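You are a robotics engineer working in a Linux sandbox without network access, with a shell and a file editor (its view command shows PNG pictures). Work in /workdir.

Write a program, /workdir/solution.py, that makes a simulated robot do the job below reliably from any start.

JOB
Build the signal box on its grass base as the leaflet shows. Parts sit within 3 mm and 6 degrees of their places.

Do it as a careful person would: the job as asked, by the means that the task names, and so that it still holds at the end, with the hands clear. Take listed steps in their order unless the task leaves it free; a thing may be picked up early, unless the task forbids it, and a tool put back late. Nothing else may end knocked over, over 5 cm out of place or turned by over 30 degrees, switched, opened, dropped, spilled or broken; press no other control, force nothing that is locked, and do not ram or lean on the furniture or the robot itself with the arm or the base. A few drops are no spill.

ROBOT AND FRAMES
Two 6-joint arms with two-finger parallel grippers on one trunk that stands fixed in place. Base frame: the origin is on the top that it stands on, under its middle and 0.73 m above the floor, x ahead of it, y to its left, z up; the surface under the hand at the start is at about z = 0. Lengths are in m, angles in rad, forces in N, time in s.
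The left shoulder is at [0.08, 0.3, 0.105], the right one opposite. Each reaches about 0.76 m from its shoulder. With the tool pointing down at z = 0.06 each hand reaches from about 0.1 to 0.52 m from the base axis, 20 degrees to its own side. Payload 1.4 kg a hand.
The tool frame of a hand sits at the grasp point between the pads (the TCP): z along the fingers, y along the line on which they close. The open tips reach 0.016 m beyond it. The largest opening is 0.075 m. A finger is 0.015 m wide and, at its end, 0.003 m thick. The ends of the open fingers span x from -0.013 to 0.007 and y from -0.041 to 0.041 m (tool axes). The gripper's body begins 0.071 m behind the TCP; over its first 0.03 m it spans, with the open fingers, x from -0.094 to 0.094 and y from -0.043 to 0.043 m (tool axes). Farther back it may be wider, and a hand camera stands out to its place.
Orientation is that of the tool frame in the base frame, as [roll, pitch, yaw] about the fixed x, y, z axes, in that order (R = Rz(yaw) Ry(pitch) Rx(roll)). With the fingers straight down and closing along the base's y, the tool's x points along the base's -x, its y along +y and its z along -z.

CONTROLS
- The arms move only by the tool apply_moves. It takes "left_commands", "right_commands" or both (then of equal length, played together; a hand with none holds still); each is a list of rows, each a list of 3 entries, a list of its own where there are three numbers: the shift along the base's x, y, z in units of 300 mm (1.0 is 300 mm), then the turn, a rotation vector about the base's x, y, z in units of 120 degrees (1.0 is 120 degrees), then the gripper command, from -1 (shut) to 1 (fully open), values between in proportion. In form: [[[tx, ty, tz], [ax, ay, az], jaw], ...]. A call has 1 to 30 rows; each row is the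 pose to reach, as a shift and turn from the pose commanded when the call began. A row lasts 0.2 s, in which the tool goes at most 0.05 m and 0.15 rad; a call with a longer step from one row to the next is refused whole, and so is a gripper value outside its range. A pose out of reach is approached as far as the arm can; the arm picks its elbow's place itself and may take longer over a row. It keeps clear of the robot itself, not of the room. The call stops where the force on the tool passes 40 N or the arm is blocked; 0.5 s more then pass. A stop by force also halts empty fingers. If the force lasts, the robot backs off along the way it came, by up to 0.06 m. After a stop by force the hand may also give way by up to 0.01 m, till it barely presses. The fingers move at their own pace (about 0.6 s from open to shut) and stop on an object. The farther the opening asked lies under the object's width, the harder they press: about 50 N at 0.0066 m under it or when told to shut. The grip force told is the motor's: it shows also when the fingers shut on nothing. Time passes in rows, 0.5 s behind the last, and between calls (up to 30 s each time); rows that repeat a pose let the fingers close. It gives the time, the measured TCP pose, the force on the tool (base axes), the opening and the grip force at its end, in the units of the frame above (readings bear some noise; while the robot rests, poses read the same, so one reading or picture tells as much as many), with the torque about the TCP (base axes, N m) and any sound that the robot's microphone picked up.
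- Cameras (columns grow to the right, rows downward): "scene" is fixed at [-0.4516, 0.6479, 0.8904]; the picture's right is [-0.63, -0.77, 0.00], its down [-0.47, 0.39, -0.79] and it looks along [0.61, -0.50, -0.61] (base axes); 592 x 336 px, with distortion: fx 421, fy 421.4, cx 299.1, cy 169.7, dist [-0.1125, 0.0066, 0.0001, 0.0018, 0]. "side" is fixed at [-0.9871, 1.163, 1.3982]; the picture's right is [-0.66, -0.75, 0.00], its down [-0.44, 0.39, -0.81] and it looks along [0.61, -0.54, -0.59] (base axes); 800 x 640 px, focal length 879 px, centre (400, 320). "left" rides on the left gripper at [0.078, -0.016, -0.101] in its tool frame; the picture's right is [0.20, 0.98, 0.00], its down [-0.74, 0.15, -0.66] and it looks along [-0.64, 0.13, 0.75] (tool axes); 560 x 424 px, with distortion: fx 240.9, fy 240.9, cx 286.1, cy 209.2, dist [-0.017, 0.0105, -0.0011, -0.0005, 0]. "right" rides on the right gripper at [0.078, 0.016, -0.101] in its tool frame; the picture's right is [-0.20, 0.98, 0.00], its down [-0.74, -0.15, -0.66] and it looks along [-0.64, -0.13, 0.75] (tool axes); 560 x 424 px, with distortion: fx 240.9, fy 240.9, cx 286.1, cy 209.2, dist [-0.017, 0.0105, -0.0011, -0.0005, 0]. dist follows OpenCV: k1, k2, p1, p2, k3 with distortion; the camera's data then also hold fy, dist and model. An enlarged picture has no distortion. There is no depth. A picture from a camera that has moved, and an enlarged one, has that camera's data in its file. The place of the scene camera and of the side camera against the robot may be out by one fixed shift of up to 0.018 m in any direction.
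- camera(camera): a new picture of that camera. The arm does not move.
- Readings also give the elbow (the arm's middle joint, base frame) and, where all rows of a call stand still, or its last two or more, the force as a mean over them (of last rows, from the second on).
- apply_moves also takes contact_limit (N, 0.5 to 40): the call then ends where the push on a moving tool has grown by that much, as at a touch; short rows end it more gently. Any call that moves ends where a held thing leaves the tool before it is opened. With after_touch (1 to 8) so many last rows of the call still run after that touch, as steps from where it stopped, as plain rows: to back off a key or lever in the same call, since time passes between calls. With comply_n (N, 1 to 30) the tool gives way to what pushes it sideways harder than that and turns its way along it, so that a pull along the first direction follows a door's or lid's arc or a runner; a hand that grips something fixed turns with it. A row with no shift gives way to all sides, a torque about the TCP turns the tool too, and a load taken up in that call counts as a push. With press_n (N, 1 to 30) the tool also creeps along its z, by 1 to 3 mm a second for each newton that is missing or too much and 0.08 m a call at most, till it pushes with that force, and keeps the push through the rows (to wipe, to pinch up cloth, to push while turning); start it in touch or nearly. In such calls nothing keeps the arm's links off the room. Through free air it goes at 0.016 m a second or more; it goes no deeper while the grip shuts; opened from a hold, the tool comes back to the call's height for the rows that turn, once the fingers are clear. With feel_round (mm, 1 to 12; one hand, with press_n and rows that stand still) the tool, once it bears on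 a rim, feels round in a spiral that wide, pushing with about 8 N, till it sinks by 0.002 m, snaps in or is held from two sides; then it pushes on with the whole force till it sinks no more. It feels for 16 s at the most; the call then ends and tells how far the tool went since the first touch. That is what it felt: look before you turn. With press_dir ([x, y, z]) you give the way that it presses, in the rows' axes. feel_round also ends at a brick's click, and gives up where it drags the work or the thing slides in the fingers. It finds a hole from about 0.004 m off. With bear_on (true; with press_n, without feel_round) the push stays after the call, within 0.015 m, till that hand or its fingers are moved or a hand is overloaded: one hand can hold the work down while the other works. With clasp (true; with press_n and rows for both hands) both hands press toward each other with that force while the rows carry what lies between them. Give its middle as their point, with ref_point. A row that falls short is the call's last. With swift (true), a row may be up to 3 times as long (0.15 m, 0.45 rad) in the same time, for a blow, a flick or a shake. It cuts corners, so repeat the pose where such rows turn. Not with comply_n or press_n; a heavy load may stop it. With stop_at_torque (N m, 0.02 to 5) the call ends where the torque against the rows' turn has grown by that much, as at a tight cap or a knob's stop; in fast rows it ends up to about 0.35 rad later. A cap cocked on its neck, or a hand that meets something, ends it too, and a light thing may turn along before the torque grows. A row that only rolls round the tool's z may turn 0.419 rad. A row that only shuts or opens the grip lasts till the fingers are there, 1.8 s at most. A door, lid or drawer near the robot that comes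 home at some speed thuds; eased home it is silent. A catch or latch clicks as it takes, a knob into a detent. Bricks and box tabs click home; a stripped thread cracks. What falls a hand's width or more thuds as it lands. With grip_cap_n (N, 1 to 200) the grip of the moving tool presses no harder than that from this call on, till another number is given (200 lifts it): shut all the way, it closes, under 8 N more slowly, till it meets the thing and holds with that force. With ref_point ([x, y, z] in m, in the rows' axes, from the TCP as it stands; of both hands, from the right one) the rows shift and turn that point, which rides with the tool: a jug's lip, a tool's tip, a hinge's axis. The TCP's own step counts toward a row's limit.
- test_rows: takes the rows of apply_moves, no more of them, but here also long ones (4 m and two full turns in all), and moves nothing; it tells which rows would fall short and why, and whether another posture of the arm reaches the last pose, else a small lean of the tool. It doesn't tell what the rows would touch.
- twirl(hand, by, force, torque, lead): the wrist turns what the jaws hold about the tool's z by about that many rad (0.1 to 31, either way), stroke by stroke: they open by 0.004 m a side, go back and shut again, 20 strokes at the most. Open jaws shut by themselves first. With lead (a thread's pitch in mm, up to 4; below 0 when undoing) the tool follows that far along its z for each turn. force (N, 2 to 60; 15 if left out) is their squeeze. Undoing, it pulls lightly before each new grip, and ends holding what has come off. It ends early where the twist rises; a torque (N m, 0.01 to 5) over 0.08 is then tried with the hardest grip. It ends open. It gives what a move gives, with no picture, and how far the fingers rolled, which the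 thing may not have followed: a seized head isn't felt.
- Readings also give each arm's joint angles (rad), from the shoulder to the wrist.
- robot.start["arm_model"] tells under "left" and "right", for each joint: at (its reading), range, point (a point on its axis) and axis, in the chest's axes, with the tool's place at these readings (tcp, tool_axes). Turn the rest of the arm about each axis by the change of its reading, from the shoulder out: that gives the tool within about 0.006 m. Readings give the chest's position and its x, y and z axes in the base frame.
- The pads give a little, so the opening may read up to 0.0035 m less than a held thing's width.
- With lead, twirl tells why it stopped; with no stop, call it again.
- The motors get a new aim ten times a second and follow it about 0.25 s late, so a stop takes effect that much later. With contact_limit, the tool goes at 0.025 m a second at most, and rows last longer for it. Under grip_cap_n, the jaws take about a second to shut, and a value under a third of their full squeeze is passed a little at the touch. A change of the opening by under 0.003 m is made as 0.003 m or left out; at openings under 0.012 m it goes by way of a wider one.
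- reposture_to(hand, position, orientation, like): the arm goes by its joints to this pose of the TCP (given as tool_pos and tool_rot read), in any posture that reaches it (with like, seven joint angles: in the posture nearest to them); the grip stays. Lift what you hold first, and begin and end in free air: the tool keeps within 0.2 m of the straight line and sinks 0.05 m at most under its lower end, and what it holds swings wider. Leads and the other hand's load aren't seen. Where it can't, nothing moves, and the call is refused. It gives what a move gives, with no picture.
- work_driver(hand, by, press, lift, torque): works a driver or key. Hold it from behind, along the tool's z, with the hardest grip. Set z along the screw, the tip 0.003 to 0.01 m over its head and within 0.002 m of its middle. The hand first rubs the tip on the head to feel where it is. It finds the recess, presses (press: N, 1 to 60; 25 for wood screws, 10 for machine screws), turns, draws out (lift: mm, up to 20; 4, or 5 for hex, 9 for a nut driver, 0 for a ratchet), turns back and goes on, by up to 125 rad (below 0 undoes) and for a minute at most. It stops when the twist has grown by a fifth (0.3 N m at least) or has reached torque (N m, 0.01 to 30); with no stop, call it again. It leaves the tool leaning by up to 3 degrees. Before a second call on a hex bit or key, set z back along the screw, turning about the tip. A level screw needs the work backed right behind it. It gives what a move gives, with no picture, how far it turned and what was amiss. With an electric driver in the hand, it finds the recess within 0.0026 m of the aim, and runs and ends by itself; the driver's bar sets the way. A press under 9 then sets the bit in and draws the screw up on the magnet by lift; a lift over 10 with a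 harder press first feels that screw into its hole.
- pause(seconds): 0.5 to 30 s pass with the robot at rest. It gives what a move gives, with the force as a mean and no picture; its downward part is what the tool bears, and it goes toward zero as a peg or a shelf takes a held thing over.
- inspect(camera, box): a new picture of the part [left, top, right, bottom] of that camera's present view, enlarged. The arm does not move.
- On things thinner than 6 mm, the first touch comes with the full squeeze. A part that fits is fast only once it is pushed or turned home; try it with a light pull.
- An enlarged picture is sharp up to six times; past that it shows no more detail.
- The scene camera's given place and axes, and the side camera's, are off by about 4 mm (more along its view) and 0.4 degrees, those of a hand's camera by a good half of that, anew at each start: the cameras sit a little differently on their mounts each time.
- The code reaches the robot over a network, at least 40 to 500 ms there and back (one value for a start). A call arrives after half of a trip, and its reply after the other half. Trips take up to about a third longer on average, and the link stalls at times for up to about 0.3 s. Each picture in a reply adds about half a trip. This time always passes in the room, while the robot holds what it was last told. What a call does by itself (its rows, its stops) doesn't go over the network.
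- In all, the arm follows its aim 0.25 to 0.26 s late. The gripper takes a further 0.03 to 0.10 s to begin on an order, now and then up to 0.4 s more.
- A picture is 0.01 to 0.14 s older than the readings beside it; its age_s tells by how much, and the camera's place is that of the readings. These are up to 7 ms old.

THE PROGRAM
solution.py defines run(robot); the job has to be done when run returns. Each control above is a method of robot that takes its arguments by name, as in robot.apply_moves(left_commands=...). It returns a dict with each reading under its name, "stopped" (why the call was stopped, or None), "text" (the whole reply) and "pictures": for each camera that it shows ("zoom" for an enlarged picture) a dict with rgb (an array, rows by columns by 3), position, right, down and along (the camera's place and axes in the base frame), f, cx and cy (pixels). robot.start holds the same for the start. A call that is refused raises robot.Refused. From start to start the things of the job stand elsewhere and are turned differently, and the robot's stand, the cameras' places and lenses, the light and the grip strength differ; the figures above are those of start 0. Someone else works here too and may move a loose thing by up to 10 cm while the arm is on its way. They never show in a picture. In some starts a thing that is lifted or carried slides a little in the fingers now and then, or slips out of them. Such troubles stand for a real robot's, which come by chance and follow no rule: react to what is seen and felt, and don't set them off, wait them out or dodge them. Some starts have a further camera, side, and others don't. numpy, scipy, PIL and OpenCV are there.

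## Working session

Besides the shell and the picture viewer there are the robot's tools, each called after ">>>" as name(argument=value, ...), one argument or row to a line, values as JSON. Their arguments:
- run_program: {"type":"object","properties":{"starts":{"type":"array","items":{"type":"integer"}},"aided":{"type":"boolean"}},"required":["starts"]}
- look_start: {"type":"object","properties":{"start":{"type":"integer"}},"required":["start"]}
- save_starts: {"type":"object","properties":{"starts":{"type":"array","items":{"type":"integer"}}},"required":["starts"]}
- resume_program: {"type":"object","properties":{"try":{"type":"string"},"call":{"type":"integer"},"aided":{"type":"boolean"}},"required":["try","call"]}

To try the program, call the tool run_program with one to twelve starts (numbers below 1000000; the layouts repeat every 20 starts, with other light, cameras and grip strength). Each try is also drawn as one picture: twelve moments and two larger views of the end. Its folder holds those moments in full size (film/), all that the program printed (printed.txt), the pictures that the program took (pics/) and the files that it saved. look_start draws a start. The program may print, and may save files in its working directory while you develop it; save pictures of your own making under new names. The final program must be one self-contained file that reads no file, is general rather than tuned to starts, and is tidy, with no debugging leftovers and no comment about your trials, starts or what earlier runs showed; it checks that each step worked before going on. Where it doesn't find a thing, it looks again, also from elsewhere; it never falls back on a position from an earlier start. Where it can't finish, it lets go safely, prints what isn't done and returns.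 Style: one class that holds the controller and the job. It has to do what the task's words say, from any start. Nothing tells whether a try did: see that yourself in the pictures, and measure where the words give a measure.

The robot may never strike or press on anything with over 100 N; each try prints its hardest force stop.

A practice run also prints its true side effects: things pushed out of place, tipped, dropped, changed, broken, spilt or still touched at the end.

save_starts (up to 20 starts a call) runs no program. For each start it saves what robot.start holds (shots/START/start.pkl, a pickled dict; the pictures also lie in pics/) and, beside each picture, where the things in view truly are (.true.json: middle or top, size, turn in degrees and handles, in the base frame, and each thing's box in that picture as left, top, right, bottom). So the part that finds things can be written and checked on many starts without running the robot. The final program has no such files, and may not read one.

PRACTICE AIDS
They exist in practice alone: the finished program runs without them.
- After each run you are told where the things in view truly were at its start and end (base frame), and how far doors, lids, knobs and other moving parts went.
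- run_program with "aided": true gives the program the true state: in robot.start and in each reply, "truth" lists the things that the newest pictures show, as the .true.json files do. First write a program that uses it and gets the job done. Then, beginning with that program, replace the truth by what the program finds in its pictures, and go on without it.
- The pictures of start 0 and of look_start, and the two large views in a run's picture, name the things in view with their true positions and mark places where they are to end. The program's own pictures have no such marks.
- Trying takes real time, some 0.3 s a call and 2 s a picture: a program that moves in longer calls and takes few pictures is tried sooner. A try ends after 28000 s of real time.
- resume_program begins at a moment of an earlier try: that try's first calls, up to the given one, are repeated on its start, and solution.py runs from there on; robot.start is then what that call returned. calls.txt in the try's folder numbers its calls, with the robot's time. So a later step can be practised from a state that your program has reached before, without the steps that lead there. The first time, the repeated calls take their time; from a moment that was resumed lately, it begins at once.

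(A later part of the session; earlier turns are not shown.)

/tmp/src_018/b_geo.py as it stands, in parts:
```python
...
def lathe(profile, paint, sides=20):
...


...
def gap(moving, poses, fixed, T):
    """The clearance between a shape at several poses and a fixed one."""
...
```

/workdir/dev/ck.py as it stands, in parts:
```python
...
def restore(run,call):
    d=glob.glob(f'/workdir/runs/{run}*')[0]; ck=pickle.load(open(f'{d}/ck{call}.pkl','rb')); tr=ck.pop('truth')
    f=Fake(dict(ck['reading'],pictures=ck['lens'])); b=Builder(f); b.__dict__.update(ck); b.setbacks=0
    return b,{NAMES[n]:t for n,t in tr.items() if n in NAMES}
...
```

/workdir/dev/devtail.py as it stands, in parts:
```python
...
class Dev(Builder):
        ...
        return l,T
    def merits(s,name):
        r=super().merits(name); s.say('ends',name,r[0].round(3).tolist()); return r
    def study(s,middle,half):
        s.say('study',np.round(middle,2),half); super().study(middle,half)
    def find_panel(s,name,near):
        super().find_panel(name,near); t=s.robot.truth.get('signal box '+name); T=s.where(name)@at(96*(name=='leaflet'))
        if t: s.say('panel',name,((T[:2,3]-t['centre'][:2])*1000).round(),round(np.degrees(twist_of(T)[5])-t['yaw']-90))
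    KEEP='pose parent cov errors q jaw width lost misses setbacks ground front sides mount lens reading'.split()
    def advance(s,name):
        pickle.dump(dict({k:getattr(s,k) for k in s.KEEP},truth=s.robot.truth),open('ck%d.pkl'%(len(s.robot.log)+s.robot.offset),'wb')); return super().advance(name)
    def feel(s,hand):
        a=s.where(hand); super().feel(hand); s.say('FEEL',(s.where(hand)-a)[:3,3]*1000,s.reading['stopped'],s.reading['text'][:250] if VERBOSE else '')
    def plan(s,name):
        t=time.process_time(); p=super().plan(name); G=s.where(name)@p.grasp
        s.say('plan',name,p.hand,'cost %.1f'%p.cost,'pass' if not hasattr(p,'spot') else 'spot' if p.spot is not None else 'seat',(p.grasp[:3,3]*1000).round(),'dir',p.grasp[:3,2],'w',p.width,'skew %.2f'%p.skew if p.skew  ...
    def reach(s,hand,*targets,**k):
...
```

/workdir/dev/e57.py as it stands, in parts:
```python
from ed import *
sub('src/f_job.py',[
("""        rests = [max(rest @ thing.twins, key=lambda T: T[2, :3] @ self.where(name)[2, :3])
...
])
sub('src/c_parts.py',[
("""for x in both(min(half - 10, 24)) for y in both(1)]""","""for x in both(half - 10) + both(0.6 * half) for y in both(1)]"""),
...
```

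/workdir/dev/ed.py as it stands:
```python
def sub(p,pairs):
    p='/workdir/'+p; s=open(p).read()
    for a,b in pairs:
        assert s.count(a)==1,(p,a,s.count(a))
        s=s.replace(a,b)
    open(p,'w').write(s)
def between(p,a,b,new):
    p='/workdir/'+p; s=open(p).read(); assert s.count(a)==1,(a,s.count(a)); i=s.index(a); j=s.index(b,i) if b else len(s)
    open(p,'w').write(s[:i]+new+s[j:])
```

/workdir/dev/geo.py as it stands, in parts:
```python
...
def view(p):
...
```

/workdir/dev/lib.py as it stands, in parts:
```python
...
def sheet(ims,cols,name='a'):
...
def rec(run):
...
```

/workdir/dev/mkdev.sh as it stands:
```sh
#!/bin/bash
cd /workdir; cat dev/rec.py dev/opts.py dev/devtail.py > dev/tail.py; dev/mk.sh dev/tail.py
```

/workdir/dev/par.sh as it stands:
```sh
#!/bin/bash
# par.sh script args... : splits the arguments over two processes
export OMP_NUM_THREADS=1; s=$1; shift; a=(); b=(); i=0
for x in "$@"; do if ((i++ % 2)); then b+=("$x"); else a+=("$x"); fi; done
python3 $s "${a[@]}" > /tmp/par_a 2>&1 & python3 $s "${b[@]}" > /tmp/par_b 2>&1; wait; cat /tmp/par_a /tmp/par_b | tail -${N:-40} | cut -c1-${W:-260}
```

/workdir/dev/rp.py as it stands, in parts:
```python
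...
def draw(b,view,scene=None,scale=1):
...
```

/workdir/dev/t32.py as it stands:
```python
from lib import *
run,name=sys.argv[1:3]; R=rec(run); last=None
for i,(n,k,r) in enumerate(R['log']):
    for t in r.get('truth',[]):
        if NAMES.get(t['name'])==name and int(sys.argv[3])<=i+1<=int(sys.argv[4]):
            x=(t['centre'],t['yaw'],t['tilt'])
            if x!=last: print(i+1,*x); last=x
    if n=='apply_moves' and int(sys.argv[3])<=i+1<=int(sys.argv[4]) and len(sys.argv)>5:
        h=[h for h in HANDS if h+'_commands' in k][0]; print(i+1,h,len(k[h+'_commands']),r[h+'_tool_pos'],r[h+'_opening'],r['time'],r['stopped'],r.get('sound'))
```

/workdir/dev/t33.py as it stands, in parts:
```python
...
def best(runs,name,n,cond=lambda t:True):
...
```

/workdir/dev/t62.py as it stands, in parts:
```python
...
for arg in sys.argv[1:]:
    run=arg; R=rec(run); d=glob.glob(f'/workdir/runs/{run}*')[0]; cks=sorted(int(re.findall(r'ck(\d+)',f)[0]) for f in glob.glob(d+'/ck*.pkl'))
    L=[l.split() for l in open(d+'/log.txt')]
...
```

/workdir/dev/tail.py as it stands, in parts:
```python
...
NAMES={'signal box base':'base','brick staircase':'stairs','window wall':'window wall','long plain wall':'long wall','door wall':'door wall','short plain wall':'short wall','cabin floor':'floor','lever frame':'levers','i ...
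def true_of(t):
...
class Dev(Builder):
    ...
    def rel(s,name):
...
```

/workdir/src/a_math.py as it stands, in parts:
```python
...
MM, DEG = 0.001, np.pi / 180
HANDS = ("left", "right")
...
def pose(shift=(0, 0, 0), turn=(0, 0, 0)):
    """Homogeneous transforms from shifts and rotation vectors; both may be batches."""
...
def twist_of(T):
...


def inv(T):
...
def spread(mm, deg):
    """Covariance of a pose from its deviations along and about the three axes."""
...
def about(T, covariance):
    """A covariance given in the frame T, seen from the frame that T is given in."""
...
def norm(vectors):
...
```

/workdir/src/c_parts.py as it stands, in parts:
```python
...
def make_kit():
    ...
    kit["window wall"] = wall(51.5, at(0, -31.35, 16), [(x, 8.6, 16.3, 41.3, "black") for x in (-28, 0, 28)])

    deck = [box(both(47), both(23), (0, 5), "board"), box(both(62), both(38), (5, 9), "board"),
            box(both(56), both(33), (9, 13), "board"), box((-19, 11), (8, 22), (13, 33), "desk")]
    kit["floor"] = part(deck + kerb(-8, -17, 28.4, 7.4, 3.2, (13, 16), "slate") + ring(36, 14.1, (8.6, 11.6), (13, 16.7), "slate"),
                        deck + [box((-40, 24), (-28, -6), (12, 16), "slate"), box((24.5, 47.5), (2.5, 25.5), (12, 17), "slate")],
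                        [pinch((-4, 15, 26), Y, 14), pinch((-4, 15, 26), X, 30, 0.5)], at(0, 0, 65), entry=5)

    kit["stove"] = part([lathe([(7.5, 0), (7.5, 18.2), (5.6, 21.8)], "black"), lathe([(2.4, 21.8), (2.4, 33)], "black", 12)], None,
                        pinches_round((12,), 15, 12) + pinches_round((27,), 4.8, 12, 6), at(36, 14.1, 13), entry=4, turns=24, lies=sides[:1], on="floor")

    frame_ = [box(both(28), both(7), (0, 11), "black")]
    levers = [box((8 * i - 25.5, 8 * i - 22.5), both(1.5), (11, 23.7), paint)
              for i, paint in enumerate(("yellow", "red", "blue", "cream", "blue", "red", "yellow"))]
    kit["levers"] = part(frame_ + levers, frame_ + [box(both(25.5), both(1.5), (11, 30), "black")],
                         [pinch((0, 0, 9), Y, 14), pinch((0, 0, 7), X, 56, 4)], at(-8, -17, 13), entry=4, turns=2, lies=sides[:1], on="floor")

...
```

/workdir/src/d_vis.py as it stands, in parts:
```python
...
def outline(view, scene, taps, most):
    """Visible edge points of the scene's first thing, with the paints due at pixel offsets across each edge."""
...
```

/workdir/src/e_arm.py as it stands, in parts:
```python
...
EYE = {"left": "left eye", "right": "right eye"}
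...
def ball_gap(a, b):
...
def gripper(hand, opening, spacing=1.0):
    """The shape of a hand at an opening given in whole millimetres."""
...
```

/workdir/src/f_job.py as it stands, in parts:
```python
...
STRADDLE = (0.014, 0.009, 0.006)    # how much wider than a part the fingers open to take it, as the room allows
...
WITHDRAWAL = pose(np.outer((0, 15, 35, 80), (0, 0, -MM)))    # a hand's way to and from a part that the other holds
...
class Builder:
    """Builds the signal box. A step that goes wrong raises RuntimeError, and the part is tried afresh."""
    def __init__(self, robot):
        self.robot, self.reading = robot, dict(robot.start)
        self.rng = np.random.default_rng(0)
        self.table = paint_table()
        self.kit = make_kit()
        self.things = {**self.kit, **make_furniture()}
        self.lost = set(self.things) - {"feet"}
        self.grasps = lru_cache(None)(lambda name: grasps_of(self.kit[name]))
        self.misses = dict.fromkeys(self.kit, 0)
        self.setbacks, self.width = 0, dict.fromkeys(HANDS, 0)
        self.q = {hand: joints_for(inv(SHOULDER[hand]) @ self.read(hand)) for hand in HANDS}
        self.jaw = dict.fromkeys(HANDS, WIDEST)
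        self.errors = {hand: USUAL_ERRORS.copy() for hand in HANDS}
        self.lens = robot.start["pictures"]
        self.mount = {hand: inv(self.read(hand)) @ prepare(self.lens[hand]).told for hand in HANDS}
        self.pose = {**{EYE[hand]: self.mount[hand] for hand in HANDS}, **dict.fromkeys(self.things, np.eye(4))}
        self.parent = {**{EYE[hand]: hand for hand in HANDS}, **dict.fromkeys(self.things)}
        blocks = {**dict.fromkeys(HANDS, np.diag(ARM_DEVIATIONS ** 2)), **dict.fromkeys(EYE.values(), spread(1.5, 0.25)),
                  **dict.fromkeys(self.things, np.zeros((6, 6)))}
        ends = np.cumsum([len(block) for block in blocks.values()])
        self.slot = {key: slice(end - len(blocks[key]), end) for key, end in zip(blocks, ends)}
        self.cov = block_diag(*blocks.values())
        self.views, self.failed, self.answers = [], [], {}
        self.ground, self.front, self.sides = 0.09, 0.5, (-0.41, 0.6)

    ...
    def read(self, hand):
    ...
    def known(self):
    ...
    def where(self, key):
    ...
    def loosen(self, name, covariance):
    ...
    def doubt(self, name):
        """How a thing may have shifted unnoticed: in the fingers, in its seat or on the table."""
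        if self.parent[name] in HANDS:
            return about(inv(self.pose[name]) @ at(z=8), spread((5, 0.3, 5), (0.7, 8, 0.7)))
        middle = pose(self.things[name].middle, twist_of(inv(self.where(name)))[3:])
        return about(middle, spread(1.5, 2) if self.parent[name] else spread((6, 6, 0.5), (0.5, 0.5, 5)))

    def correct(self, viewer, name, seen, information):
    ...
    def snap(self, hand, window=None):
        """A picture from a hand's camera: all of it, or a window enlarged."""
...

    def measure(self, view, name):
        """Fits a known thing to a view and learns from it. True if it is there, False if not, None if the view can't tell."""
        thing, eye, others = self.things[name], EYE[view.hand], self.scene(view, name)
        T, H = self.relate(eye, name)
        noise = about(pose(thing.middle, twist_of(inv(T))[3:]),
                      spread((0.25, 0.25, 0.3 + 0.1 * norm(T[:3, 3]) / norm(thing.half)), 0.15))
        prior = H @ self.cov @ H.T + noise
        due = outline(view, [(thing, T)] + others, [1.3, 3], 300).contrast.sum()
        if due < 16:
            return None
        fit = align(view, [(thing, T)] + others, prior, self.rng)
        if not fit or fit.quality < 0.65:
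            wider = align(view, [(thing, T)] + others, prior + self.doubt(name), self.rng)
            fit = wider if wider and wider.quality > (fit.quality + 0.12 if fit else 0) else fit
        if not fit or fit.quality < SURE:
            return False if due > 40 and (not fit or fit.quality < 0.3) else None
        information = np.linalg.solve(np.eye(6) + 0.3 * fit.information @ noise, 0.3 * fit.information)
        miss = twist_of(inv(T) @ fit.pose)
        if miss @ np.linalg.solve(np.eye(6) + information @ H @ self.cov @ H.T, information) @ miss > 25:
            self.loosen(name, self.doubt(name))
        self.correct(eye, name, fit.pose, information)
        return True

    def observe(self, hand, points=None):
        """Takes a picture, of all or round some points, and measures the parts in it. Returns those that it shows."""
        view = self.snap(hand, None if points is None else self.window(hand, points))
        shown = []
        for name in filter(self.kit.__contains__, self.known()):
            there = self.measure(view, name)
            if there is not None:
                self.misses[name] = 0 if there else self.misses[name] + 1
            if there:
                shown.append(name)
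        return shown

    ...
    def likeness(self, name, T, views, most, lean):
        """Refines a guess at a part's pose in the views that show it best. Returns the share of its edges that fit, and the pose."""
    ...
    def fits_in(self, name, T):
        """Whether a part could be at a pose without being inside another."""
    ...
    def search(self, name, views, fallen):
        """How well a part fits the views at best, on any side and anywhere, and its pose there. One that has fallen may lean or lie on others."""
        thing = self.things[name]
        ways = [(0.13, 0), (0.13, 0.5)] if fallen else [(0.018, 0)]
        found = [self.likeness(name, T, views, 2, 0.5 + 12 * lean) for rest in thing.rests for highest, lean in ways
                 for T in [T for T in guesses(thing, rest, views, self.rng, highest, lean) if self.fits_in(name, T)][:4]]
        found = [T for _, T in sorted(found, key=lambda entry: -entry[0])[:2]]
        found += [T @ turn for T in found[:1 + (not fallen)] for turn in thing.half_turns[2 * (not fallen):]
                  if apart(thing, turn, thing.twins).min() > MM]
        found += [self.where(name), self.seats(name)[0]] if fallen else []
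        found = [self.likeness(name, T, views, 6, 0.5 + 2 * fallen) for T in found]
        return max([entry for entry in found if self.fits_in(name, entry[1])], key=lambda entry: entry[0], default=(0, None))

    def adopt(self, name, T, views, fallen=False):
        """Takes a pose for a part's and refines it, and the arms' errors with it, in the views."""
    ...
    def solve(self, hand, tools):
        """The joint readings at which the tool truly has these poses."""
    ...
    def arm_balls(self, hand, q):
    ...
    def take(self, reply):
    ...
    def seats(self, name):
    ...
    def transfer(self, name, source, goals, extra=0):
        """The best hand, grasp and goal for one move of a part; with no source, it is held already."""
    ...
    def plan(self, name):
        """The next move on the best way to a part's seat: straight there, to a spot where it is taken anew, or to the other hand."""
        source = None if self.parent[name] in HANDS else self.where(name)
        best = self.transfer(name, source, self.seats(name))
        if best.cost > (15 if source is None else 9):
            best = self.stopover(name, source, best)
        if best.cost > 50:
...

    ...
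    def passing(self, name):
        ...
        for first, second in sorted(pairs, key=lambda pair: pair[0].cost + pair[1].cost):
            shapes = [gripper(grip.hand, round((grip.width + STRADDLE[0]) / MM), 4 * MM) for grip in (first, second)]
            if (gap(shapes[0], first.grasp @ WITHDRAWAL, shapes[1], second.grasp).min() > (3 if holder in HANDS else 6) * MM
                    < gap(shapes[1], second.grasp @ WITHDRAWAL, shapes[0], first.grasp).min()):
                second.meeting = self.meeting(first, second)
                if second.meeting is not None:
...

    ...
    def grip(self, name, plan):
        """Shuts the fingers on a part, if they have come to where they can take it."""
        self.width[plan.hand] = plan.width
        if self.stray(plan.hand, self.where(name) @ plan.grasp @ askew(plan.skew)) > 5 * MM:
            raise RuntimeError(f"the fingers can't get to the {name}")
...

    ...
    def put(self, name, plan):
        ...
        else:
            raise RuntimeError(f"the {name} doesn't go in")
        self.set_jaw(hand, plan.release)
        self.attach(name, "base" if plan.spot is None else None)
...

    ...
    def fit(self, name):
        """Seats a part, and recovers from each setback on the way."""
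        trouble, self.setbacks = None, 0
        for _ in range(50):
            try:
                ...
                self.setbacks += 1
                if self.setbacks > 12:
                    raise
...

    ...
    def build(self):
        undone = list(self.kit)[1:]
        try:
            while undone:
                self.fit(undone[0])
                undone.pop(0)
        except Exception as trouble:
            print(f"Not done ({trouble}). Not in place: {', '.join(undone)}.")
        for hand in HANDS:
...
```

View /workdir/pics/a.png

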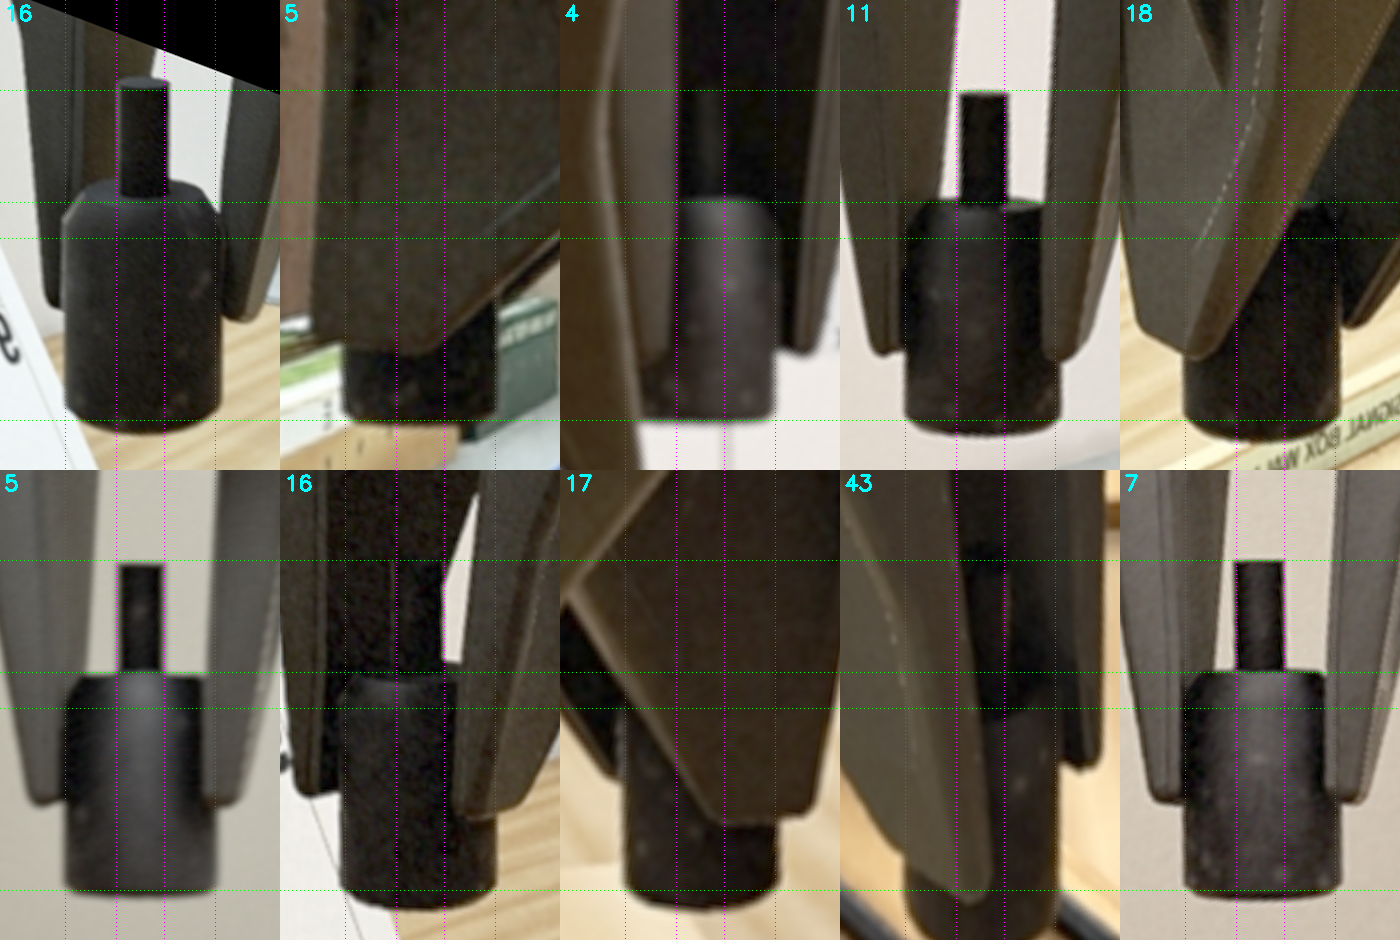

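```bash
cd /workdir/runs; awk '$1>=2029 && $1<=2046' 037_start201/log.txt | cut -c1-200; cd ../dev; python3 t32.py 037_start201 chimney 2040 2046 1; cd ../runs; echo; awk '/> fit roof/{p=1} /> fit chimney/{p=0} p' 037_start209/log.txt | grep -vE "settle|> plan|study" | cut -c1-125 | head -70
```

```text
2029 > plan chimney
2029 plan chimney left cost 41.2 pass [0. 5. 27.] dir [0. -0.5 -0.87] w 0.014 0.9s
2029 > hand_over chimney
2034 rel - - [-95.8 -30.5 113.4] [88.8 26.9 -24.] err [0.8 12.6 0.] tilt 87
2035 reach z 268.9 [1.4 0.4 0.8] F [2.2 1.4 0.6] op 28.1
2037 rel bo - [-96. -30.6 113.1] [88.8 26.9 -24.] err [0.9 12.6 -0.2] tilt 87
2038 reach z 260.8 [-0.8 -0.3 2.1] F [1.4 1.5 -0.2] op 28.1
2040 rel o - [-96. -31. 112.9] [88.7 27. -23.8] err [0.9 12.6 -0.3] tilt 87
2041 reach z 254.8 [-0.1 -0.6 0.1] F [1. 1.2 0.8] op 28.1
2044 !! the right arm was stopped: stopped in row 12 (right hand): the force on the tool passed its limit at 40 N (the readings are from after the stop) (hand on the other arm); the commanded pose is 
2044 > recover
2044 > plan chimney
2044 plan chimney left cost 0.9 seat [0. 5. 27.] dir [-0.01 -0.5 -0.86] w 0.014 0.0s
2044 > put chimney
2040 [0.419, 0.103, 0.251] 172.0 87
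2041 left 7 [0.4184, 0.1245, 0.257] 0.0281 2738.8 None None
2042 left 3 [0.4183, 0.125, 0.2566] 0.0151 2745.0 None None
2043 [0.419, 0.104, 0.248] 174.0 88
2043 right 3 [0.406, 0.0914, 0.2572] 0.0281 2746.8 None None
2044 [0.403, 0.086, 0.248] -179.0 93
2044 right 20 [0.3845, 0.0614, 0.2551] 0.0281 2749.8 stopped in row 12 (right hand): the force on the tool passed its limit at 40 N (the readings are from after the stop) (hand on the other arm); the commanded pose is now the measured one None
2045 [0.402, 0.086, 0.248] -180.0 93
2045 right 23 [0.316, -0.3232, 0.2362] 0.0281 2755.2 None None
2046 [0.328, 0.192, 0.343] -158.0 147
2046 left 30 [0.3183, 0.1949, 0.3571] 0.013 2762.1 None None

439 > fit roof
439 plan roof right cost 6.7 spot [-1. 0. 46.] dir [0. 0. -1.] w 0.014 0.9s
439 > pick roof
448 reach z 60.3 [0.2 0. -0.6] F [0. 0.3 0.2] op 27.7
449 reach z 55.3 [0.3 -0.1 0.4] F [0.3 -0.2 0.1] op 27.7
451 plan roof right cost 5.7 spot [-1. 1. 46.] dir [-0. 0. -1.] w 0.014 0.7s
451 > put roof
457 rel Po Pb [74.8 255.7 -36.9] [0.2 -0.4 -82.] err [2.4 1.4 1.4] tilt 0
461 rel P P [74.4 256.5 -103.] [0.2 -0.4 -81.2] err [3.1 2.2 1.2] tilt 0
465 reach z 51.3 [-0.7 -1.5 4.2] F [-2. -0.7 1.2] op 12.9 stopped in row 5 (right hand): the force
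467 rel P P [74.4 258.3 -105.1] [0.5 -0.2 -81.5] err [2.7 1.9 1.2] tilt 0
471 rel P Pb [73.6 257.8 -105.3] [0.1 0. -81.5] err [2. 1.5 1.] tilt 0
471 plan roof left cost 3.7 seat [9. 0. 46.] dir [-0.5 0. -0.87] w 0.014 0.0s
471 > pick roof
480 reach z 60.6 [-0. 0.7 0.7] F [1.1 -2.9 0.2] op 28.0
481 reach z 55.6 [-0.3 -0.7 3.4] F [0.6 0.4 1.1] op 28.0
483 plan roof left cost 0.8 seat [8. 0. 49.] dir [-0.51 0. -0.86] w 0.014 0.0s
483 > put roof
485 !! the roof has slipped out of the fingers
485 > recover
486 > refind roof
500 search roof 0.95 [3. -1. 2. 0. 0.]
500 > seek
514 ends roof [0.908, 0.853]
514 plan roof left cost 3.0 seat [4. 0. 45.] dir [-0.26 0. -0.97] w 0.014 0.0s
514 > pick roof
523 reach z 59.8 [-1.1 0.3 -0.2] F [1.9 -4. 1.] op 27.4
524 reach z 54.8 [0.3 0.4 -0.2] F [1.9 -1.8 -0.4] op 27.4
526 plan roof left cost 1.3 seat [5. -1. 45.] dir [-0.26 -0.01 -0.97] w 0.014 0.0s
526 > put roof
532 rel Pbo Po [2.2 -0.5 41.9] [-0.1 -0.2 -0.3] err [0.6 0.4 0.8] tilt 0
537 rel Pbo Po [-0.1 -0.4 8.6] [-0.1 0. 0.] err [0.6 1.2 1.6] tilt 0
538 reach z 156.3 [0.8 0.6 3.1] F [-1.3 1.3 -1.7] op 12.9 stopped in row 9 (left hand): the force
540 rel Pbo P [-0.7 0.1 1.7] [-4.2 0.5 -0.1] err [-0.1 1.2 0.6] tilt 0
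544 rel Pbo P [1.4 2.4 10.7] [-1.1 -0. -0.1] err [0.8 0.7 1.7] tilt 5
546 reach z 153.8 [-1. -0.5 8.7] F [-0.4 0.8 -0.2] op 12.9 stopped in row 6 (left hand): the force
547 FEEL [1.02 2.72 -0.38] None time: 1327.3 left_tool_pos: [0.3115, 0.0638, 0.1631] left_tool_rot: [-3.032, 0.305, -2.949] l
548 reach z 153.8 [0.5 2.1 8.] F [-1. 0.7 -0.3] op 13.2 stopped in row 5 (left hand): the force
550 rel Pbo P [-0.2 -0.5 6.4] [-0.6 0.4 1.1] err [0.8 0.6 1.5] tilt 5
554 rel Pbo P [0.1 1.7 8.] [-0. -0. -0.3] err [0.7 1.5 1.1] tilt 6
557 reach z 152.8 [0.3 0.4 10.1] F [-2.1 0.8 0.6] op 12.9 stopped in row 5 (left hand): the force
558 FEEL [1.12 0.3 -0.59] None time: 1363.4 left_tool_pos: [0.3127, 0.0626, 0.1631] left_tool_rot: [-3.019, 0.297, -2.957] le
559 reach z 152.8 [1.4 1.1 9.7] F [-1.9 0. 2.1] op 12.9 stopped in row 4 (left hand): the force
561 rel Pbo P [-0.9 0.7 7.3] [0.1 0.3 0.4] err [-0.3 0.4 1.1] tilt 6
565 rel Pbo Po [-0.2 2. 7.3] [0.1 -0.1 0.4] err [0.3 1.6 0.9] tilt 6
569 reach z 152.4 [0.2 -0.3 10.] F [-1.8 0.7 -0.2] op 12.9 stopped in row 5 (left hand): the force
570 FEEL [-1.03 -0.89 -2.02] None time: 1402.0 left_tool_pos: [0.3108, 0.0612, 0.1614] left_tool_rot: [-3.051, 0.3, -2.967] l
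571 reach z 152.4 [-0.1 -0.4 8.9] F [-0.1 0.4 2.9] op 13.2 stopped in row 3 (left hand): the force
573 rel Pbo P [0.6 0.3 6.] [-1.3 0.5 0.6] err [0.6 1.6 1.5] tilt 4
578 rel Pbo Po [0.3 1.4 9.] [0.4 -0.3 0.2] err [-1.2 1. 1.6] tilt 6
579 reach z 152.5 [0.3 -0.2 10.1] F [-0.4 1.2 -1.1] op 13.2 stopped in row 6 (left hand): the force
580 FEEL [0.69 1.41 -0.72] None time: 1435.0 left_tool_pos: [0.3127, 0.0639, 0.1628] left_tool_rot: [-3.018, 0.304, -2.957] l
581 reach z 152.5 [1.2 1.3 9.5] F [-2.4 0. 1.] op 13.2 stopped in row 4 (left hand): the force
583 rel Pbo Po [-0.8 0.8 6.5] [0.7 0.4 0.4] err [-1. 1.5 0.3] tilt 6
588 rel Pbo Pb [0.1 1.5 8.7] [-0.1 0.1 0.] err [-0.2 2.1 1.5] tilt 5
589 reach z 152.9 [0.9 0.2 9.1] F [-1.4 1.1 -0.8] op 13.2 stopped in row 6 (left hand): the force
590 FEEL [1.43 1.98 0.43] None time: 1467.8 left_tool_pos: [0.3136, 0.0641, 0.1636] left_tool_rot: [-3.009, 0.3, -2.946] left
591 reach z 152.9 [2. 1.9 9.5] F [-0.2 -0.8 3.8] op 13.2 stopped in row 4 (left hand): the force
593 rel Pbo Pbo [-1.2 0.8 7.4] [0.8 -0.1 1.2] err [-0.5 0.8 0.9] tilt 6
593 !! the roof doesn't go in
593 > recover
593 plan roof left cost 0.2 seat [5. -0. 45.] dir [-0.27 0.02 -0.96] w 0.014 0.0s
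593 > put roof
600 rel Pbo Po [0.1 0.5 66.5] [6. -0.5 0.4] err [0.9 1.8 1.] tilt 6
605 rel Pbo Po [0.2 0.2 8.7] [-0.1 -0.4 0.3] err [0.1 1.8 1.6] tilt 0
606 reach z 155.9 [0. 0.5 2.9] F [0.2 0. 1.7] op 12.9 stopped in row 9 (left hand): the force
608 rel Pbo P [0.4 -0.4 0.2] [0. -0.2 0.2] err [-0.7 1.3 1.] tilt 0
612 rel Pbo P [0.3 0.7 -0.2] [0. -0.4 0.1] err [-0. 1.3 0.6] tilt 0
```

```bash
cd /workdir/dev; python3 rm.py 037_start209 526 550 536 539 543 2>&1 | grep -E "^[0-9]|roof|cabin" | cut -c1-130 | tail -32
```

```text
    cabin True ['0.64/98', '0.68/93'] step [-0.3  0.5  0. ] [0.1 0.  0. ]  held err [-0.1  0.6  0.6]
    roof True ['0.93/304'] step [ 0.6 -0.7  0.1] [-0.3  0.2  0.3]  held err [ 0.6 -0.   0.7]
529 left [160, 0, 498, 255] q [-0.78  0.3   0.91  1.76  0.22 -0.89]
    cabin True ['0.59/108', '0.68/106'] step [-0.1  0.1 -0. ] [ 0.  0. -0.]  held err [ 0.5 -0.1  0.6]
    roof True ['0.90/320'] step [ 0. -0.  0.] [0. 0. 0.]  held err [ 0.6 -0.1  0.7]
531 right [121, 0, 444, 244] q [0.27 0.28 1.51 1.38 1.05 1.53]
    cabin True ['0.64/334', '0.65/333'] step [ 0.1  0.4 -0.1] [-0.  -0.1 -0. ]  held err [ 0.7 -0.3  0.2]
    roof True ['0.94/427'] step [-0.1  0.7  0.4] [ 0.  -0.1 -0.1]  held err [0.7 0.1 0.3]
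532 left [106, 0, 526, 318] q [-0.78  0.3   0.91  1.76  0.22 -0.89]
    cabin True ['0.58/104', '0.59/104'] step [-0.   0.1  0. ] [ 0.  0. -0.]  held err [0.6 0.5 0.5]
    roof True ['0.93/318'] step [ 0. -0.  0.] [0. 0. 0.]  held err [0.6 0.4 0.5]
536 right [154, 0, 428, 207] q [0.27 0.28 1.51 1.38 1.05 1.53]
    cabin True ['0.55/218', '0.53/212'] step [0. 0. 0.] [ 0.  0. -0.]  held err [1.2 1.  1.2]
    roof True ['0.98/386'] step [-0.7  0.4  0.1] [0.1 0.1 0. ]  held err [0.6 1.3 1.2]
537 left [105, 0, 525, 318] q [-0.78  0.26  1.1   1.61  0.23 -0.89]
    cabin True ['0.41/67', '0.56/60'] step [-0.   0.5 -0.1] [ 0.1  0.1 -0.1]  held err [0.6 1.2 1.3]
    roof True ['0.94/322'] step [ 0. -0.  0.] [0. 0. 0.]  held err [0.6 1.2 1.3]
539 right [157, 0, 431, 207] q [0.27 0.28 1.51 1.38 1.05 1.53]
    cabin None ['0.49/158', '0.58/140'] step [ 0. -0. -0.] [-0.  0. -0.]  held err [-0.1  0.8 -0.2]
    roof True ['0.90/444'] step [0.1 0.2 0.2] [ 0. -0. -0.]  held err [-0.   1.  -0.1]
540 left [103, 0, 523, 318] q [-0.78  0.25  1.15  1.56  0.23 -0.89]
    roof True ['0.97/304'] step [ 0. -0.  0.] [0. 0. 0.]  held err [-0.1  1.2  0.3]
543 right [154, 0, 428, 207] q [0.27 0.28 1.51 1.38 1.05 1.53]
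    cabin True ['0.50/220', '0.48/204'] step [-0. -0.  0.] [-0.  0.  0.]  held err [-0.1  0.1  0.9]
    roof True ['0.98/401'] step [0.4 0.4 0.1] [ 0.1 -0.1 -0. ]  held err [0.2 0.5 1. ]
544 left [106, 0, 526, 318] q [-0.75  0.18  1.2   1.52  0.17 -0.88]
    roof True ['0.97/314'] step [ 0. -0.  0.] [0. 0. 0.]  held err [0.8 0.7 1.4]
549 right [159, 0, 433, 207] q [0.27 0.28 1.51 1.38 1.05 1.53]
    cabin None ['0.42/212', '0.43/212'] step [-0.  0.  0.] [ 0.  0. -0.]  held err [-0.   0.3  0.5]
    roof True ['0.98/394'] step [1.  0.2 0.3] [-0.8 -0.6 -0.1] LOOSE held err [0.7 0.6 0.7]
550 left [106, 0, 526, 318] q [-0.74  0.14  1.27  1.46  0.17 -0.89]
    roof True ['0.94/319'] step [-0.3 -0.2  0.1] [-0.1 -0.1  0.1]  held err [0.7 0.7 1.2]
```

View /workdir/pics/a.png

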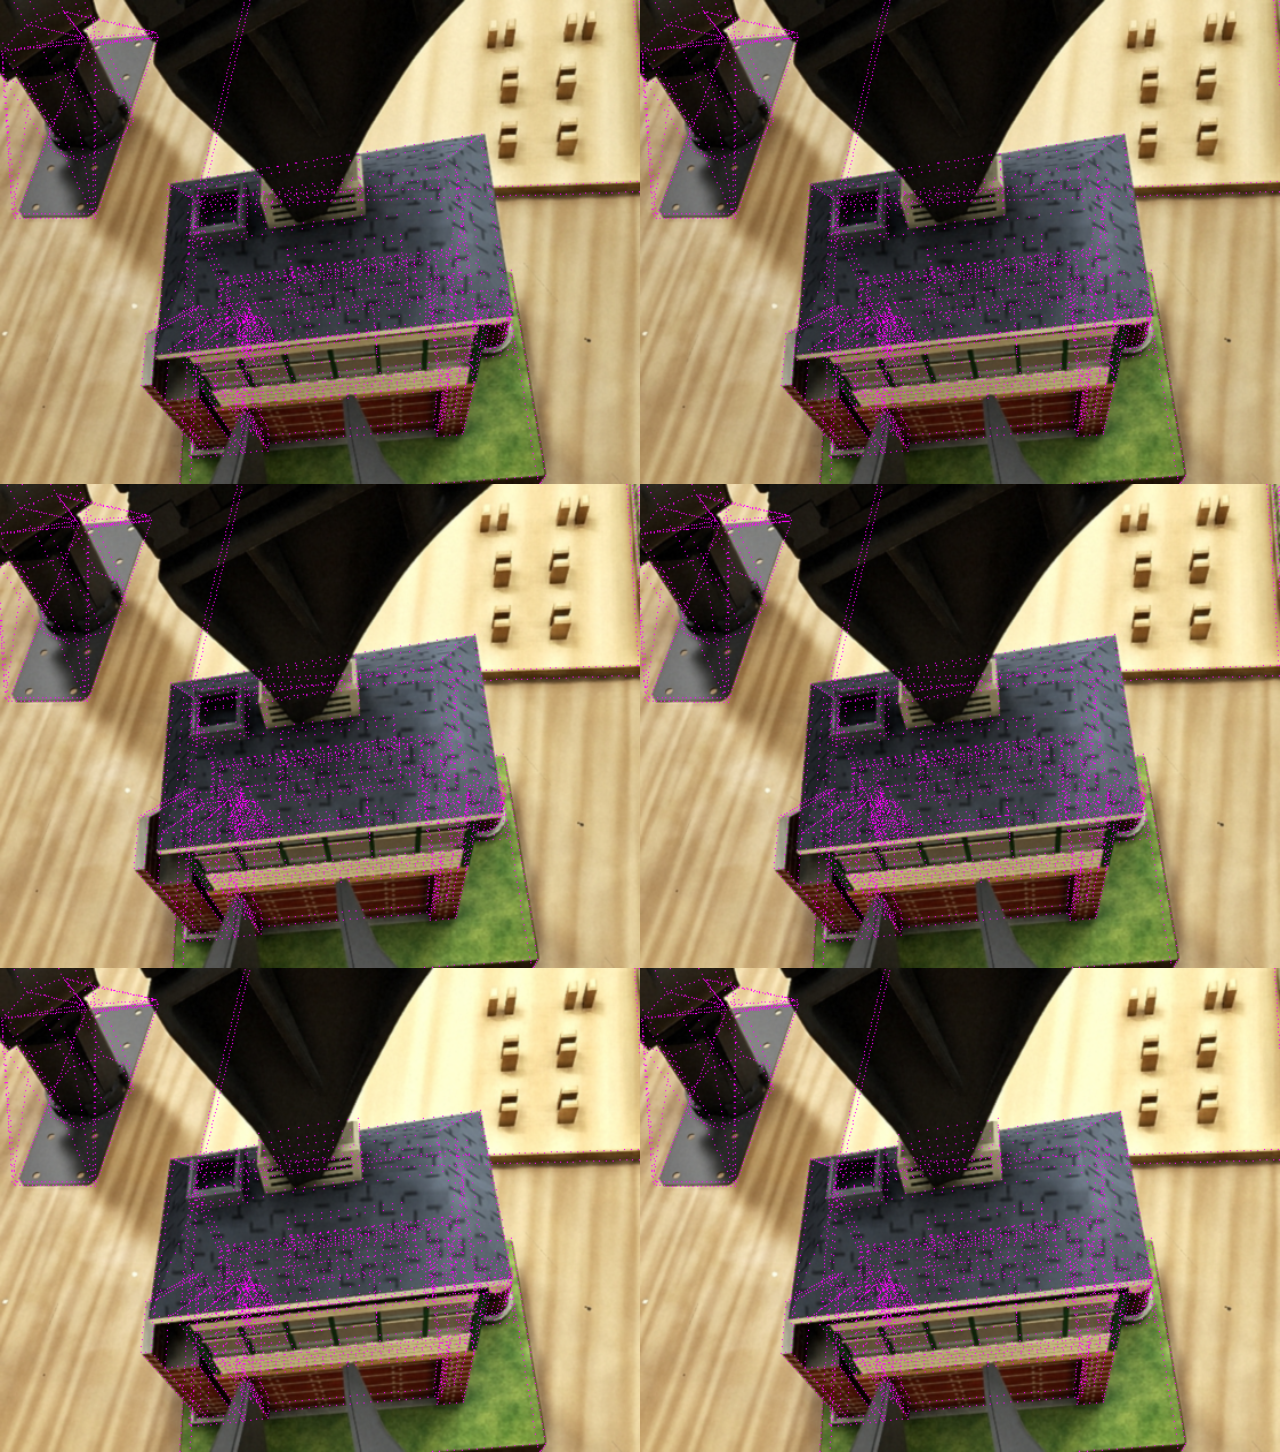

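```bash
cd /workdir/dev; cat > t64.py <<'E'
from t58 import *
from rp import draw
run='037_start201'; R=rec(run); b,_=restore(run,2029); ims=[]
for i in range(2029,2044):
    n,k,r=R['log'][i]
    if n=='apply_moves': b.take(r)
    elif n!='test_rows' and i>2037:
        b.robot.camera=b.robot.inspect=lambda **k:r; v=b.snap(k['camera'],k.get('box')); ims.append(cv2.resize(draw(b,v,[(gripper(h,round(b.reading[h+'_opening']/MM),.002),inv(b.where(EYE[v.hand]))@b.where(h)) for h in HANDS]),(640,484)))
    if i in (2042,2043):
        L,G=b.where('left'),b.where('right'); print(i+1,'left in right',twist_of(inv(G)@L)*[1e3,1e3,1e3,57,57,57],(inv(G)@L)[:3,:3].round(2).tolist())
        W=pose(np.outer(np.arange(0,90,8),(0,0,-MM))); print((gap(gripper('right',28,.002),G@W,gripper('left',15,.002),L)*1000).round())
        print((ball_gap(b.arm_balls('right',b.solve('right',G@W)),b.arm_balls('left',b.q['left'])[:14])*1000).round(),b.q)
print(R['log'][2043][2]['text'][:900])
sheet(ims,2)
E
python3 t64.py 2>&1 | tail -30 | cut -c1-400
```

```text
2043 left in right [  5.35  -1.35  22.93 109.57 122.75 -55.23] [[-0.2, 0.92, -0.33], [0.86, 0.0, -0.51], [-0.47, -0.39, -0.79]]
[ 0.  2.  6. 11. 19. 27. 33. 37. 41. 45. 50. 50.]
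[130. 138. 145. 152. 160. 167. 174. 182. 189. 197. 204. 212.] {'left': array([-0.02,  0.14,  1.5 ,  0.97, -1.11, -1.56]), 'right': array([ 0.6 ,  0.32,  1.79, -0.77,  0.59,  1.21])}
2044 left in right [  6.67  -1.83  38.59 110.74 126.69 -48.5 ] [[-0.2, 0.93, -0.3], [0.89, 0.05, -0.44], [-0.4, -0.36, -0.84]]
[ 6. 11. 19. 27. 31. 34. 38. 43. 49. 56. 63. 69.]
[146. 153. 161. 168. 176. 184. 191. 199. 206. 214. 222. 230.] {'left': array([-0.06,  0.14,  1.51,  1.  , -1.15, -1.53]), 'right': array([ 0.57,  0.22,  1.95, -0.87,  0.63,  1.22])}
time: 2749.8
left_tool_pos: [0.4043, 0.11, 0.2557]
left_tool_rot: [-2.201, -0.907, -2.47]
left_ft_force: [-0.2, -0.3, 0.8]
left_torque: [0.01, 0.01, 0.03]
left_opening: 0.0132
left_gripper_force: 54.2
left_joint angles: [0.058, 0.14, 0.0, 1.751, 0.763, 0.422, 1.534]
left_elbow: [0.117, 0.297, 0.3659]
right_tool_pos: [0.3845, 0.0614, 0.2551]
right_tool_rot: [1.323, 0.501, 2.659]
right_ft_force: [-1.0, -0.2, -1.0]
right_torque: [0.0, 0.01, -0.05]
right_opening: 0.0281
right_gripper_force: 0.1
right_joint angles: [0.565, 0.22, 0.0, 2.19, -1.11, 0.942, 1.218]
right_elbow: [0.1258, -0.2581, 0.363]
right joints allow a turn about the tool's z of: [0.698, -3.142]
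chest position: [-0.0001, -0.0001, 0.105]
chest axes: [[1.0, 0.0, 0.0], [0.0, 1.0, 0.0], [0.0, 0.0, 1.0]]
stops so far: 1, the hardest at 40 N
stopped in row 12 (right hand): the force on the tool passed its limit at 40 N (the readings
```

```bash
cd /workdir/dev; awk '$1>=505 && $1<=1621' ../runs/037_start201/log.txt | grep -vE "> plan|> recover|settle" | cut -c1-140; python3 - <<'E'
from ed import *
sub('src/c_parts.py',[('lathe([(7.5, 0), (7.5, 18.2), (5.6, 21.8)], "black")','lathe([(7.7, 0), (7.7, 19.8), (6.2, 21.8)], "black")')])
sub('src/f_job.py',[('''        noise = about(pose(thing.middle, twist_of(inv(T))[3:]),
                      spread((0.25, 0.25, 0.3 + 0.1 * norm(T[:3, 3]) / norm(thing.half)), 0.15))
        prior = H @ self.cov @ H.T + noise
        due = outline(view, [(thing, T)] + others, [1.3, 3], 300).contrast.sum()
        if due < 16:
            return None
''','''        edge = outline(view, [(thing, T)] + others, [1.3, 3], 300)
        if (due := edge.contrast.sum()) < 16:
            return None
        noise = about(pose(thing.middle, twist_of(inv(T))[3:]), spread((0.25, 0.25, 0.3 + 0.1 * view.f / norm(edge.px.std(0))), 0.15))
        prior = H @ self.cov @ H.T + noise
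'''),
('''        return about(middle, spread(1.5, 2) if self.parent[name] else spread((6, 6, 0.5), (0.5, 0.5, 5)))
''','''        if self.parent[name] is None:
            return about(middle, spread((6, 6, 0.5), (0.5, 0.5, 5)))
        return about(middle, spread(1.5, 2) if name in self.undone else spread(0.6, (0.2, 0.2, 0.6)))
'''),
('''        self.setbacks, self.width = 0, dict.fromkeys(HANDS, 0)
''','''        self.undone, self.setbacks = list(self.kit)[1:], 0
        self.width, self.poor_grip = dict.fromkeys(HANDS, 0), False
'''),
('''        undone = list(self.kit)[1:]
        try:
            while undone:
                self.fit(undone[0])
                undone.pop(0)
''','''        try:
            while self.undone:
                self.fit(self.undone[0])
                self.undone.pop(0)
'''),("', '.join(undone)","', '.join(self.undone)"),
('''        best = self.transfer(name, source, self.seats(name))
        if best.cost > (15 if source is None else 9):''','''        best = self.transfer(name, source, self.seats(name))
        best.cost += 20 * (source is None and self.poor_grip)
        if best.cost > (15 if source is None else 9):'''),
('''        self.width[plan.hand] = plan.width
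''','''        self.width[plan.hand], self.poor_grip = plan.width, abs(plan.skew) > 0.1
'''),
('''        else:
            raise RuntimeError(f"the {name} doesn't go in")''','''        else:
            self.poor_grip = True
            raise RuntimeError(f"the {name} doesn't go in")'''),
('''            shapes = [gripper(grip.hand, round((grip.width + STRADDLE[0]) / MM), 4 * MM) for grip in (first, second)]
            if (gap(shapes[0], first.grasp @ WITHDRAWAL, shapes[1], second.grasp).min() > (3 if holder in HANDS else 6) * MM
                    < gap(shapes[1], second.grasp @ WITHDRAWAL, shapes[0], first.grasp).min()):
''','''            if all(gap(gripper(a.hand, round((a.width + extra) / MM), 4 * MM), a.grasp @ WITHDRAWAL,
                       gripper(b.hand, round(b.width / MM), 4 * MM), b.grasp).min() > (2 if holder in HANDS else 4) * MM
                   for a, b, extra in ((first, second, 0), (first, second, STRADDLE[0]), (second, first, STRADDLE[0]))):
'''),
('''        found = [self.likeness(name, T, views, 6, 0.5 + 2 * fallen) for T in found]
        return max([entry for entry in found if self.fits_in(name, entry[1])], key=lambda entry: entry[0], default=(0, None))
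''','''        found = [self.likeness(name, T, views, 6, 0.5 + 2 * fallen) for T in found]
        return max([entry for entry in found if self.fits_in(name, entry[1])], default=(0, None),
                   key=lambda entry: entry[0] + 0.2 * min(entry[1][2, 2], 0))
''')])
sub('dev/devtail.py',[("lens reading'","lens reading undone poor_grip'")])
E
cat t36.py; cat t54.py
```

```text
505 rel Pbo Pbo [0. -0.1 0.7] [-0.2 0. 0.] err [0. -0.1 0.2] tilt 0
505 > fit stove
505 !! no way to take the stove to its place
634 !! no way to take the stove to its place
792 !! no way to take the stove to its place
943 !! no way to take the stove to its place
1081 !! no way to take the stove to its place
1336 plan stove left cost 22.3 spot [6. 6. 40.] dir [-0.27 -0.27 -0.92] w 0.0048 skew 0.33 31.4s
1336 > pick stove
1347 reach z 45.7 [0.9 -1.2 24.6] F [0.9 -0.1 -0.1] op 11.1
1347 !! the fingers were held up on their way down to the stove
1608 plan stove left cost 25.6 spot [3. 6. 26.] dir [-0.13 -0.22 -0.97] w 0.015 skew 0.33 35.0s
1608 > pick stove
1618 reach z 31.5 [-1.7 -0.3 3.] F [0.9 0.5 -0.1] op 21.1
1619 reach z 26.5 [-0.1 0.4 -0.1] F [-0.2 0.1 0.9] op 21.1
1621 plan stove left cost 0.2 seat [3. 6. 26.] dir [-0.13 -0.22 -0.97] w 0.015 0.0s
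1621 > put stove
# offline: each part fallen at random places; follow plans to the seat
from t19 import *
def chain(b,name):
    out=[]
    for i in range(7):
        try: p=b.plan(name)
        except RuntimeError: return out+['XX']
        if b.parent[name] not in HANDS:
            out.append('%s%.0f'%(p.hand[0],p.cost)); b.q[p.hand]=b.solve(p.hand,raised(b.where(name)@p.grasp,.04)); b.parent[name]=p.hand; b.pose[name]=inv(p.grasp); b.width[p.hand]=p.width; b.reading[p.hand+'_opening']=p.width
        elif p.meeting is not None:
            out.append('H'); b.parent[name]=p.hand; b.pose[name]=inv(p.grasp); b.width[p.hand]=p.width; b.reading[p.hand+'_opening']=p.width
        elif p.spot is not None: out.append('S'); b.assume(name,p.spot,0)
        else: return out+['.']
    return out+['LOOP']
if __name__=='__main__':
  for arg in sys.argv[1:]:
    n,only=(arg.split(':')+[''])[:2]; n=int(n); b=world(n); rng=np.random.default_rng(n); res=[]; t0=time.time()
    for name in list(b.kit)[1:]:
        th=b.kit[name]
        if not only or any(name.startswith(o) for o in only.split(',')):
          rests=list(th.rests[1:])+([th.half_turns[0]] if name in('floor','roof','cabin','stairs') else [])+([th.half_turns[0]@th.rests[1]] if name in('door wall','window wall') else [])
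          for rest in rests:
            while True:
                T=level_poses(rng.uniform((.15,-.35,0,-3),(.45,.35,0,3)))@raised(rest,-carry(rest,th.solid.probes)[:,2].min())
                if any((np.abs(carry(inv(b.where(k))@T,th.box)[:,:2])<b.things[k].half[:2]-.01).all() for k in BOARDS): T=raised(T,.008)
                if all(gap(th.solid,raised(T,.012*(o in BOARDS))[None],b.things[o].solid,b.where(o))[0]>.01 for o in b.known() if o!=name) and all(gap(th.solid,raised(T,.001)[None],b.things[o].solid,b.where(o))[0]>0 for o in BOARDS): break
            b.assume(name,T,0); res.append(name[:4]+':'+''.join(chain(b,name)))
        b.assume(name,b.seats(name)[0],0)
    print(n,' '.join(res),'%.0fs'%(time.time()-t0),flush=True)
from ck import *
from t36 import chain
for a in sys.argv[1:]:
    run,call,name=a.split(':'); out=[]; t0=time.time()
    for seed in range(3):
        b,tr=restore(run,int(call)); b.rng=np.random.default_rng(seed); out.append(''.join(chain(b,name)))
    print(a,*out,'%.0fs'%(time.time()-t0),flush=True)
```

```bash
cd /workdir/dev; python3 - <<'E'
from ed import *
sub('src/f_job.py',[('for _ in range(50):','for _ in range(80):'),('self.setbacks > 12','self.setbacks > 18')])
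E
time ./par.sh t36.py 0:butt,stov,chim,leve,door,long 2:butt,stov,chim,leve,door,long 5:butt,stov,chim,short,wind 8:butt,stov,chim,short,wind
```

```text
0 butt:r9Sr6. long:l43H. door:r45H. door:r45H. stov:r9. leve:l49H. chim:r7. 60s
5 butt:l19Sr8Sr0. shor:l106Sl46H. wind:l43H. wind:r43H. stov:r13Sr16Sr10. chim:l7. 101s
2 butt:r19Sr19Sl19Sl19LOOP long:l44H. door:r43H. door:r43H. stov:l12Sr9. leve:l48H. chim:l10Sl7. 122s
8 butt:r10Sr9. shor:l45H. wind:l43H. wind:l44H. stov:r8. chim:l7. 38s
real	2m42.465s
user	5m20.848s
sys	0m1.327s
```

```bash
cd /workdir/dev; cat > t65.py <<'E'
# replay of all puts: error of the held part against the base, old and new depth noise
from ck import *
import re
src=open('/workdir/src/f_job.py').read(); a=src.index('    def measure('); b_=src.index('    def observe(')
import textwrap
G=Builder.measure.__globals__; new=Builder.measure
ns={}; exec(textwrap.dedent(src[a:b_]).replace('0.1 * view.f / norm(edge.px.std(0))','0.1 * norm(T[:3, 3]) / norm(thing.half)'),G,ns); old=ns['measure']
for run in sys.argv[1:]:
    R=rec(run); d=glob.glob(f'/workdir/runs/{run}*')[0]; cks=sorted(int(re.findall(r'ck(\d+)',f)[0]) for f in glob.glob(d+'/ck*.pkl')); L=[l.split() for l in open(d+'/log.txt')]; E={0:[],1:[]}
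    for l in L:
        if l[1:3]!=['>','put']: continue
        M=int(l[0]); name=' '.join(l[3:]); rel=[int(x[0]) for x in L if x[1]=='rel' and int(x[0])>M][:2]
        if rel[-1]-M>16: continue
        for m,f in enumerate((old,new)):
            Builder.measure=f; b,tr=restore(run,M); b.loosen(name,.04*b.doubt(name))
            for i in range(M,rel[-1]):
                n,k,r=R['log'][i]
                for t in r.get('truth',[]):
                    if t['name'] in NAMES: tr[NAMES[t['name']]]=t
                if n=='apply_moves': b.take(r)
                elif n!='test_rows':
                    b.robot.camera=b.robot.inspect=lambda **k:r; v=b.snap(k['camera'],k.get('box'))
                    for x in filter(b.kit.__contains__,b.known()): b.measure(v,x)
            E[m].append(((inv(b.where('base'))@b.where(name)@[0,0,tr[name]['size'][2]/2,1])-inv(true_of(tr['base']))@np.r_[tr[name]['centre'],1])[:3]*1000)
    print(run,len(E[0]),*[(np.sqrt((np.array(e)**2).mean(0)),np.abs(e).max(0)) for e in E.values()],flush=True)
E
time ./par.sh t65.py 037_start209 037_start212 037_start215 037_start201
```

```text
037_start209 17 (array([1.1 , 1.24, 1.42]), array([3.07, 3.  , 2.18])) (array([1.1 , 1.23, 1.45]), array([3.11, 2.95, 2.43]))
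037_start215 15 (array([0.73, 1.1 , 1.5 ]), array([1.41, 2.64, 2.39])) (array([0.71, 0.9 , 1.51]), array([1.47, 1.76, 2.29]))
037_start212 17 (array([0.74, 0.87, 1.47]), array([1.32, 2.34, 3.05])) (array([1.16, 0.94, 1.48]), array([2.68, 2.46, 3.5 ]))
037_start201 32 (array([1.05, 1.28, 6.34]), array([ 2.64,  2.75, 11.52])) (array([1.16, 1.27, 6.28]), array([ 2.71,  2.46, 11.47]))
real	4m31.306s
user	7m4.456s
sys	0m2.711s
```

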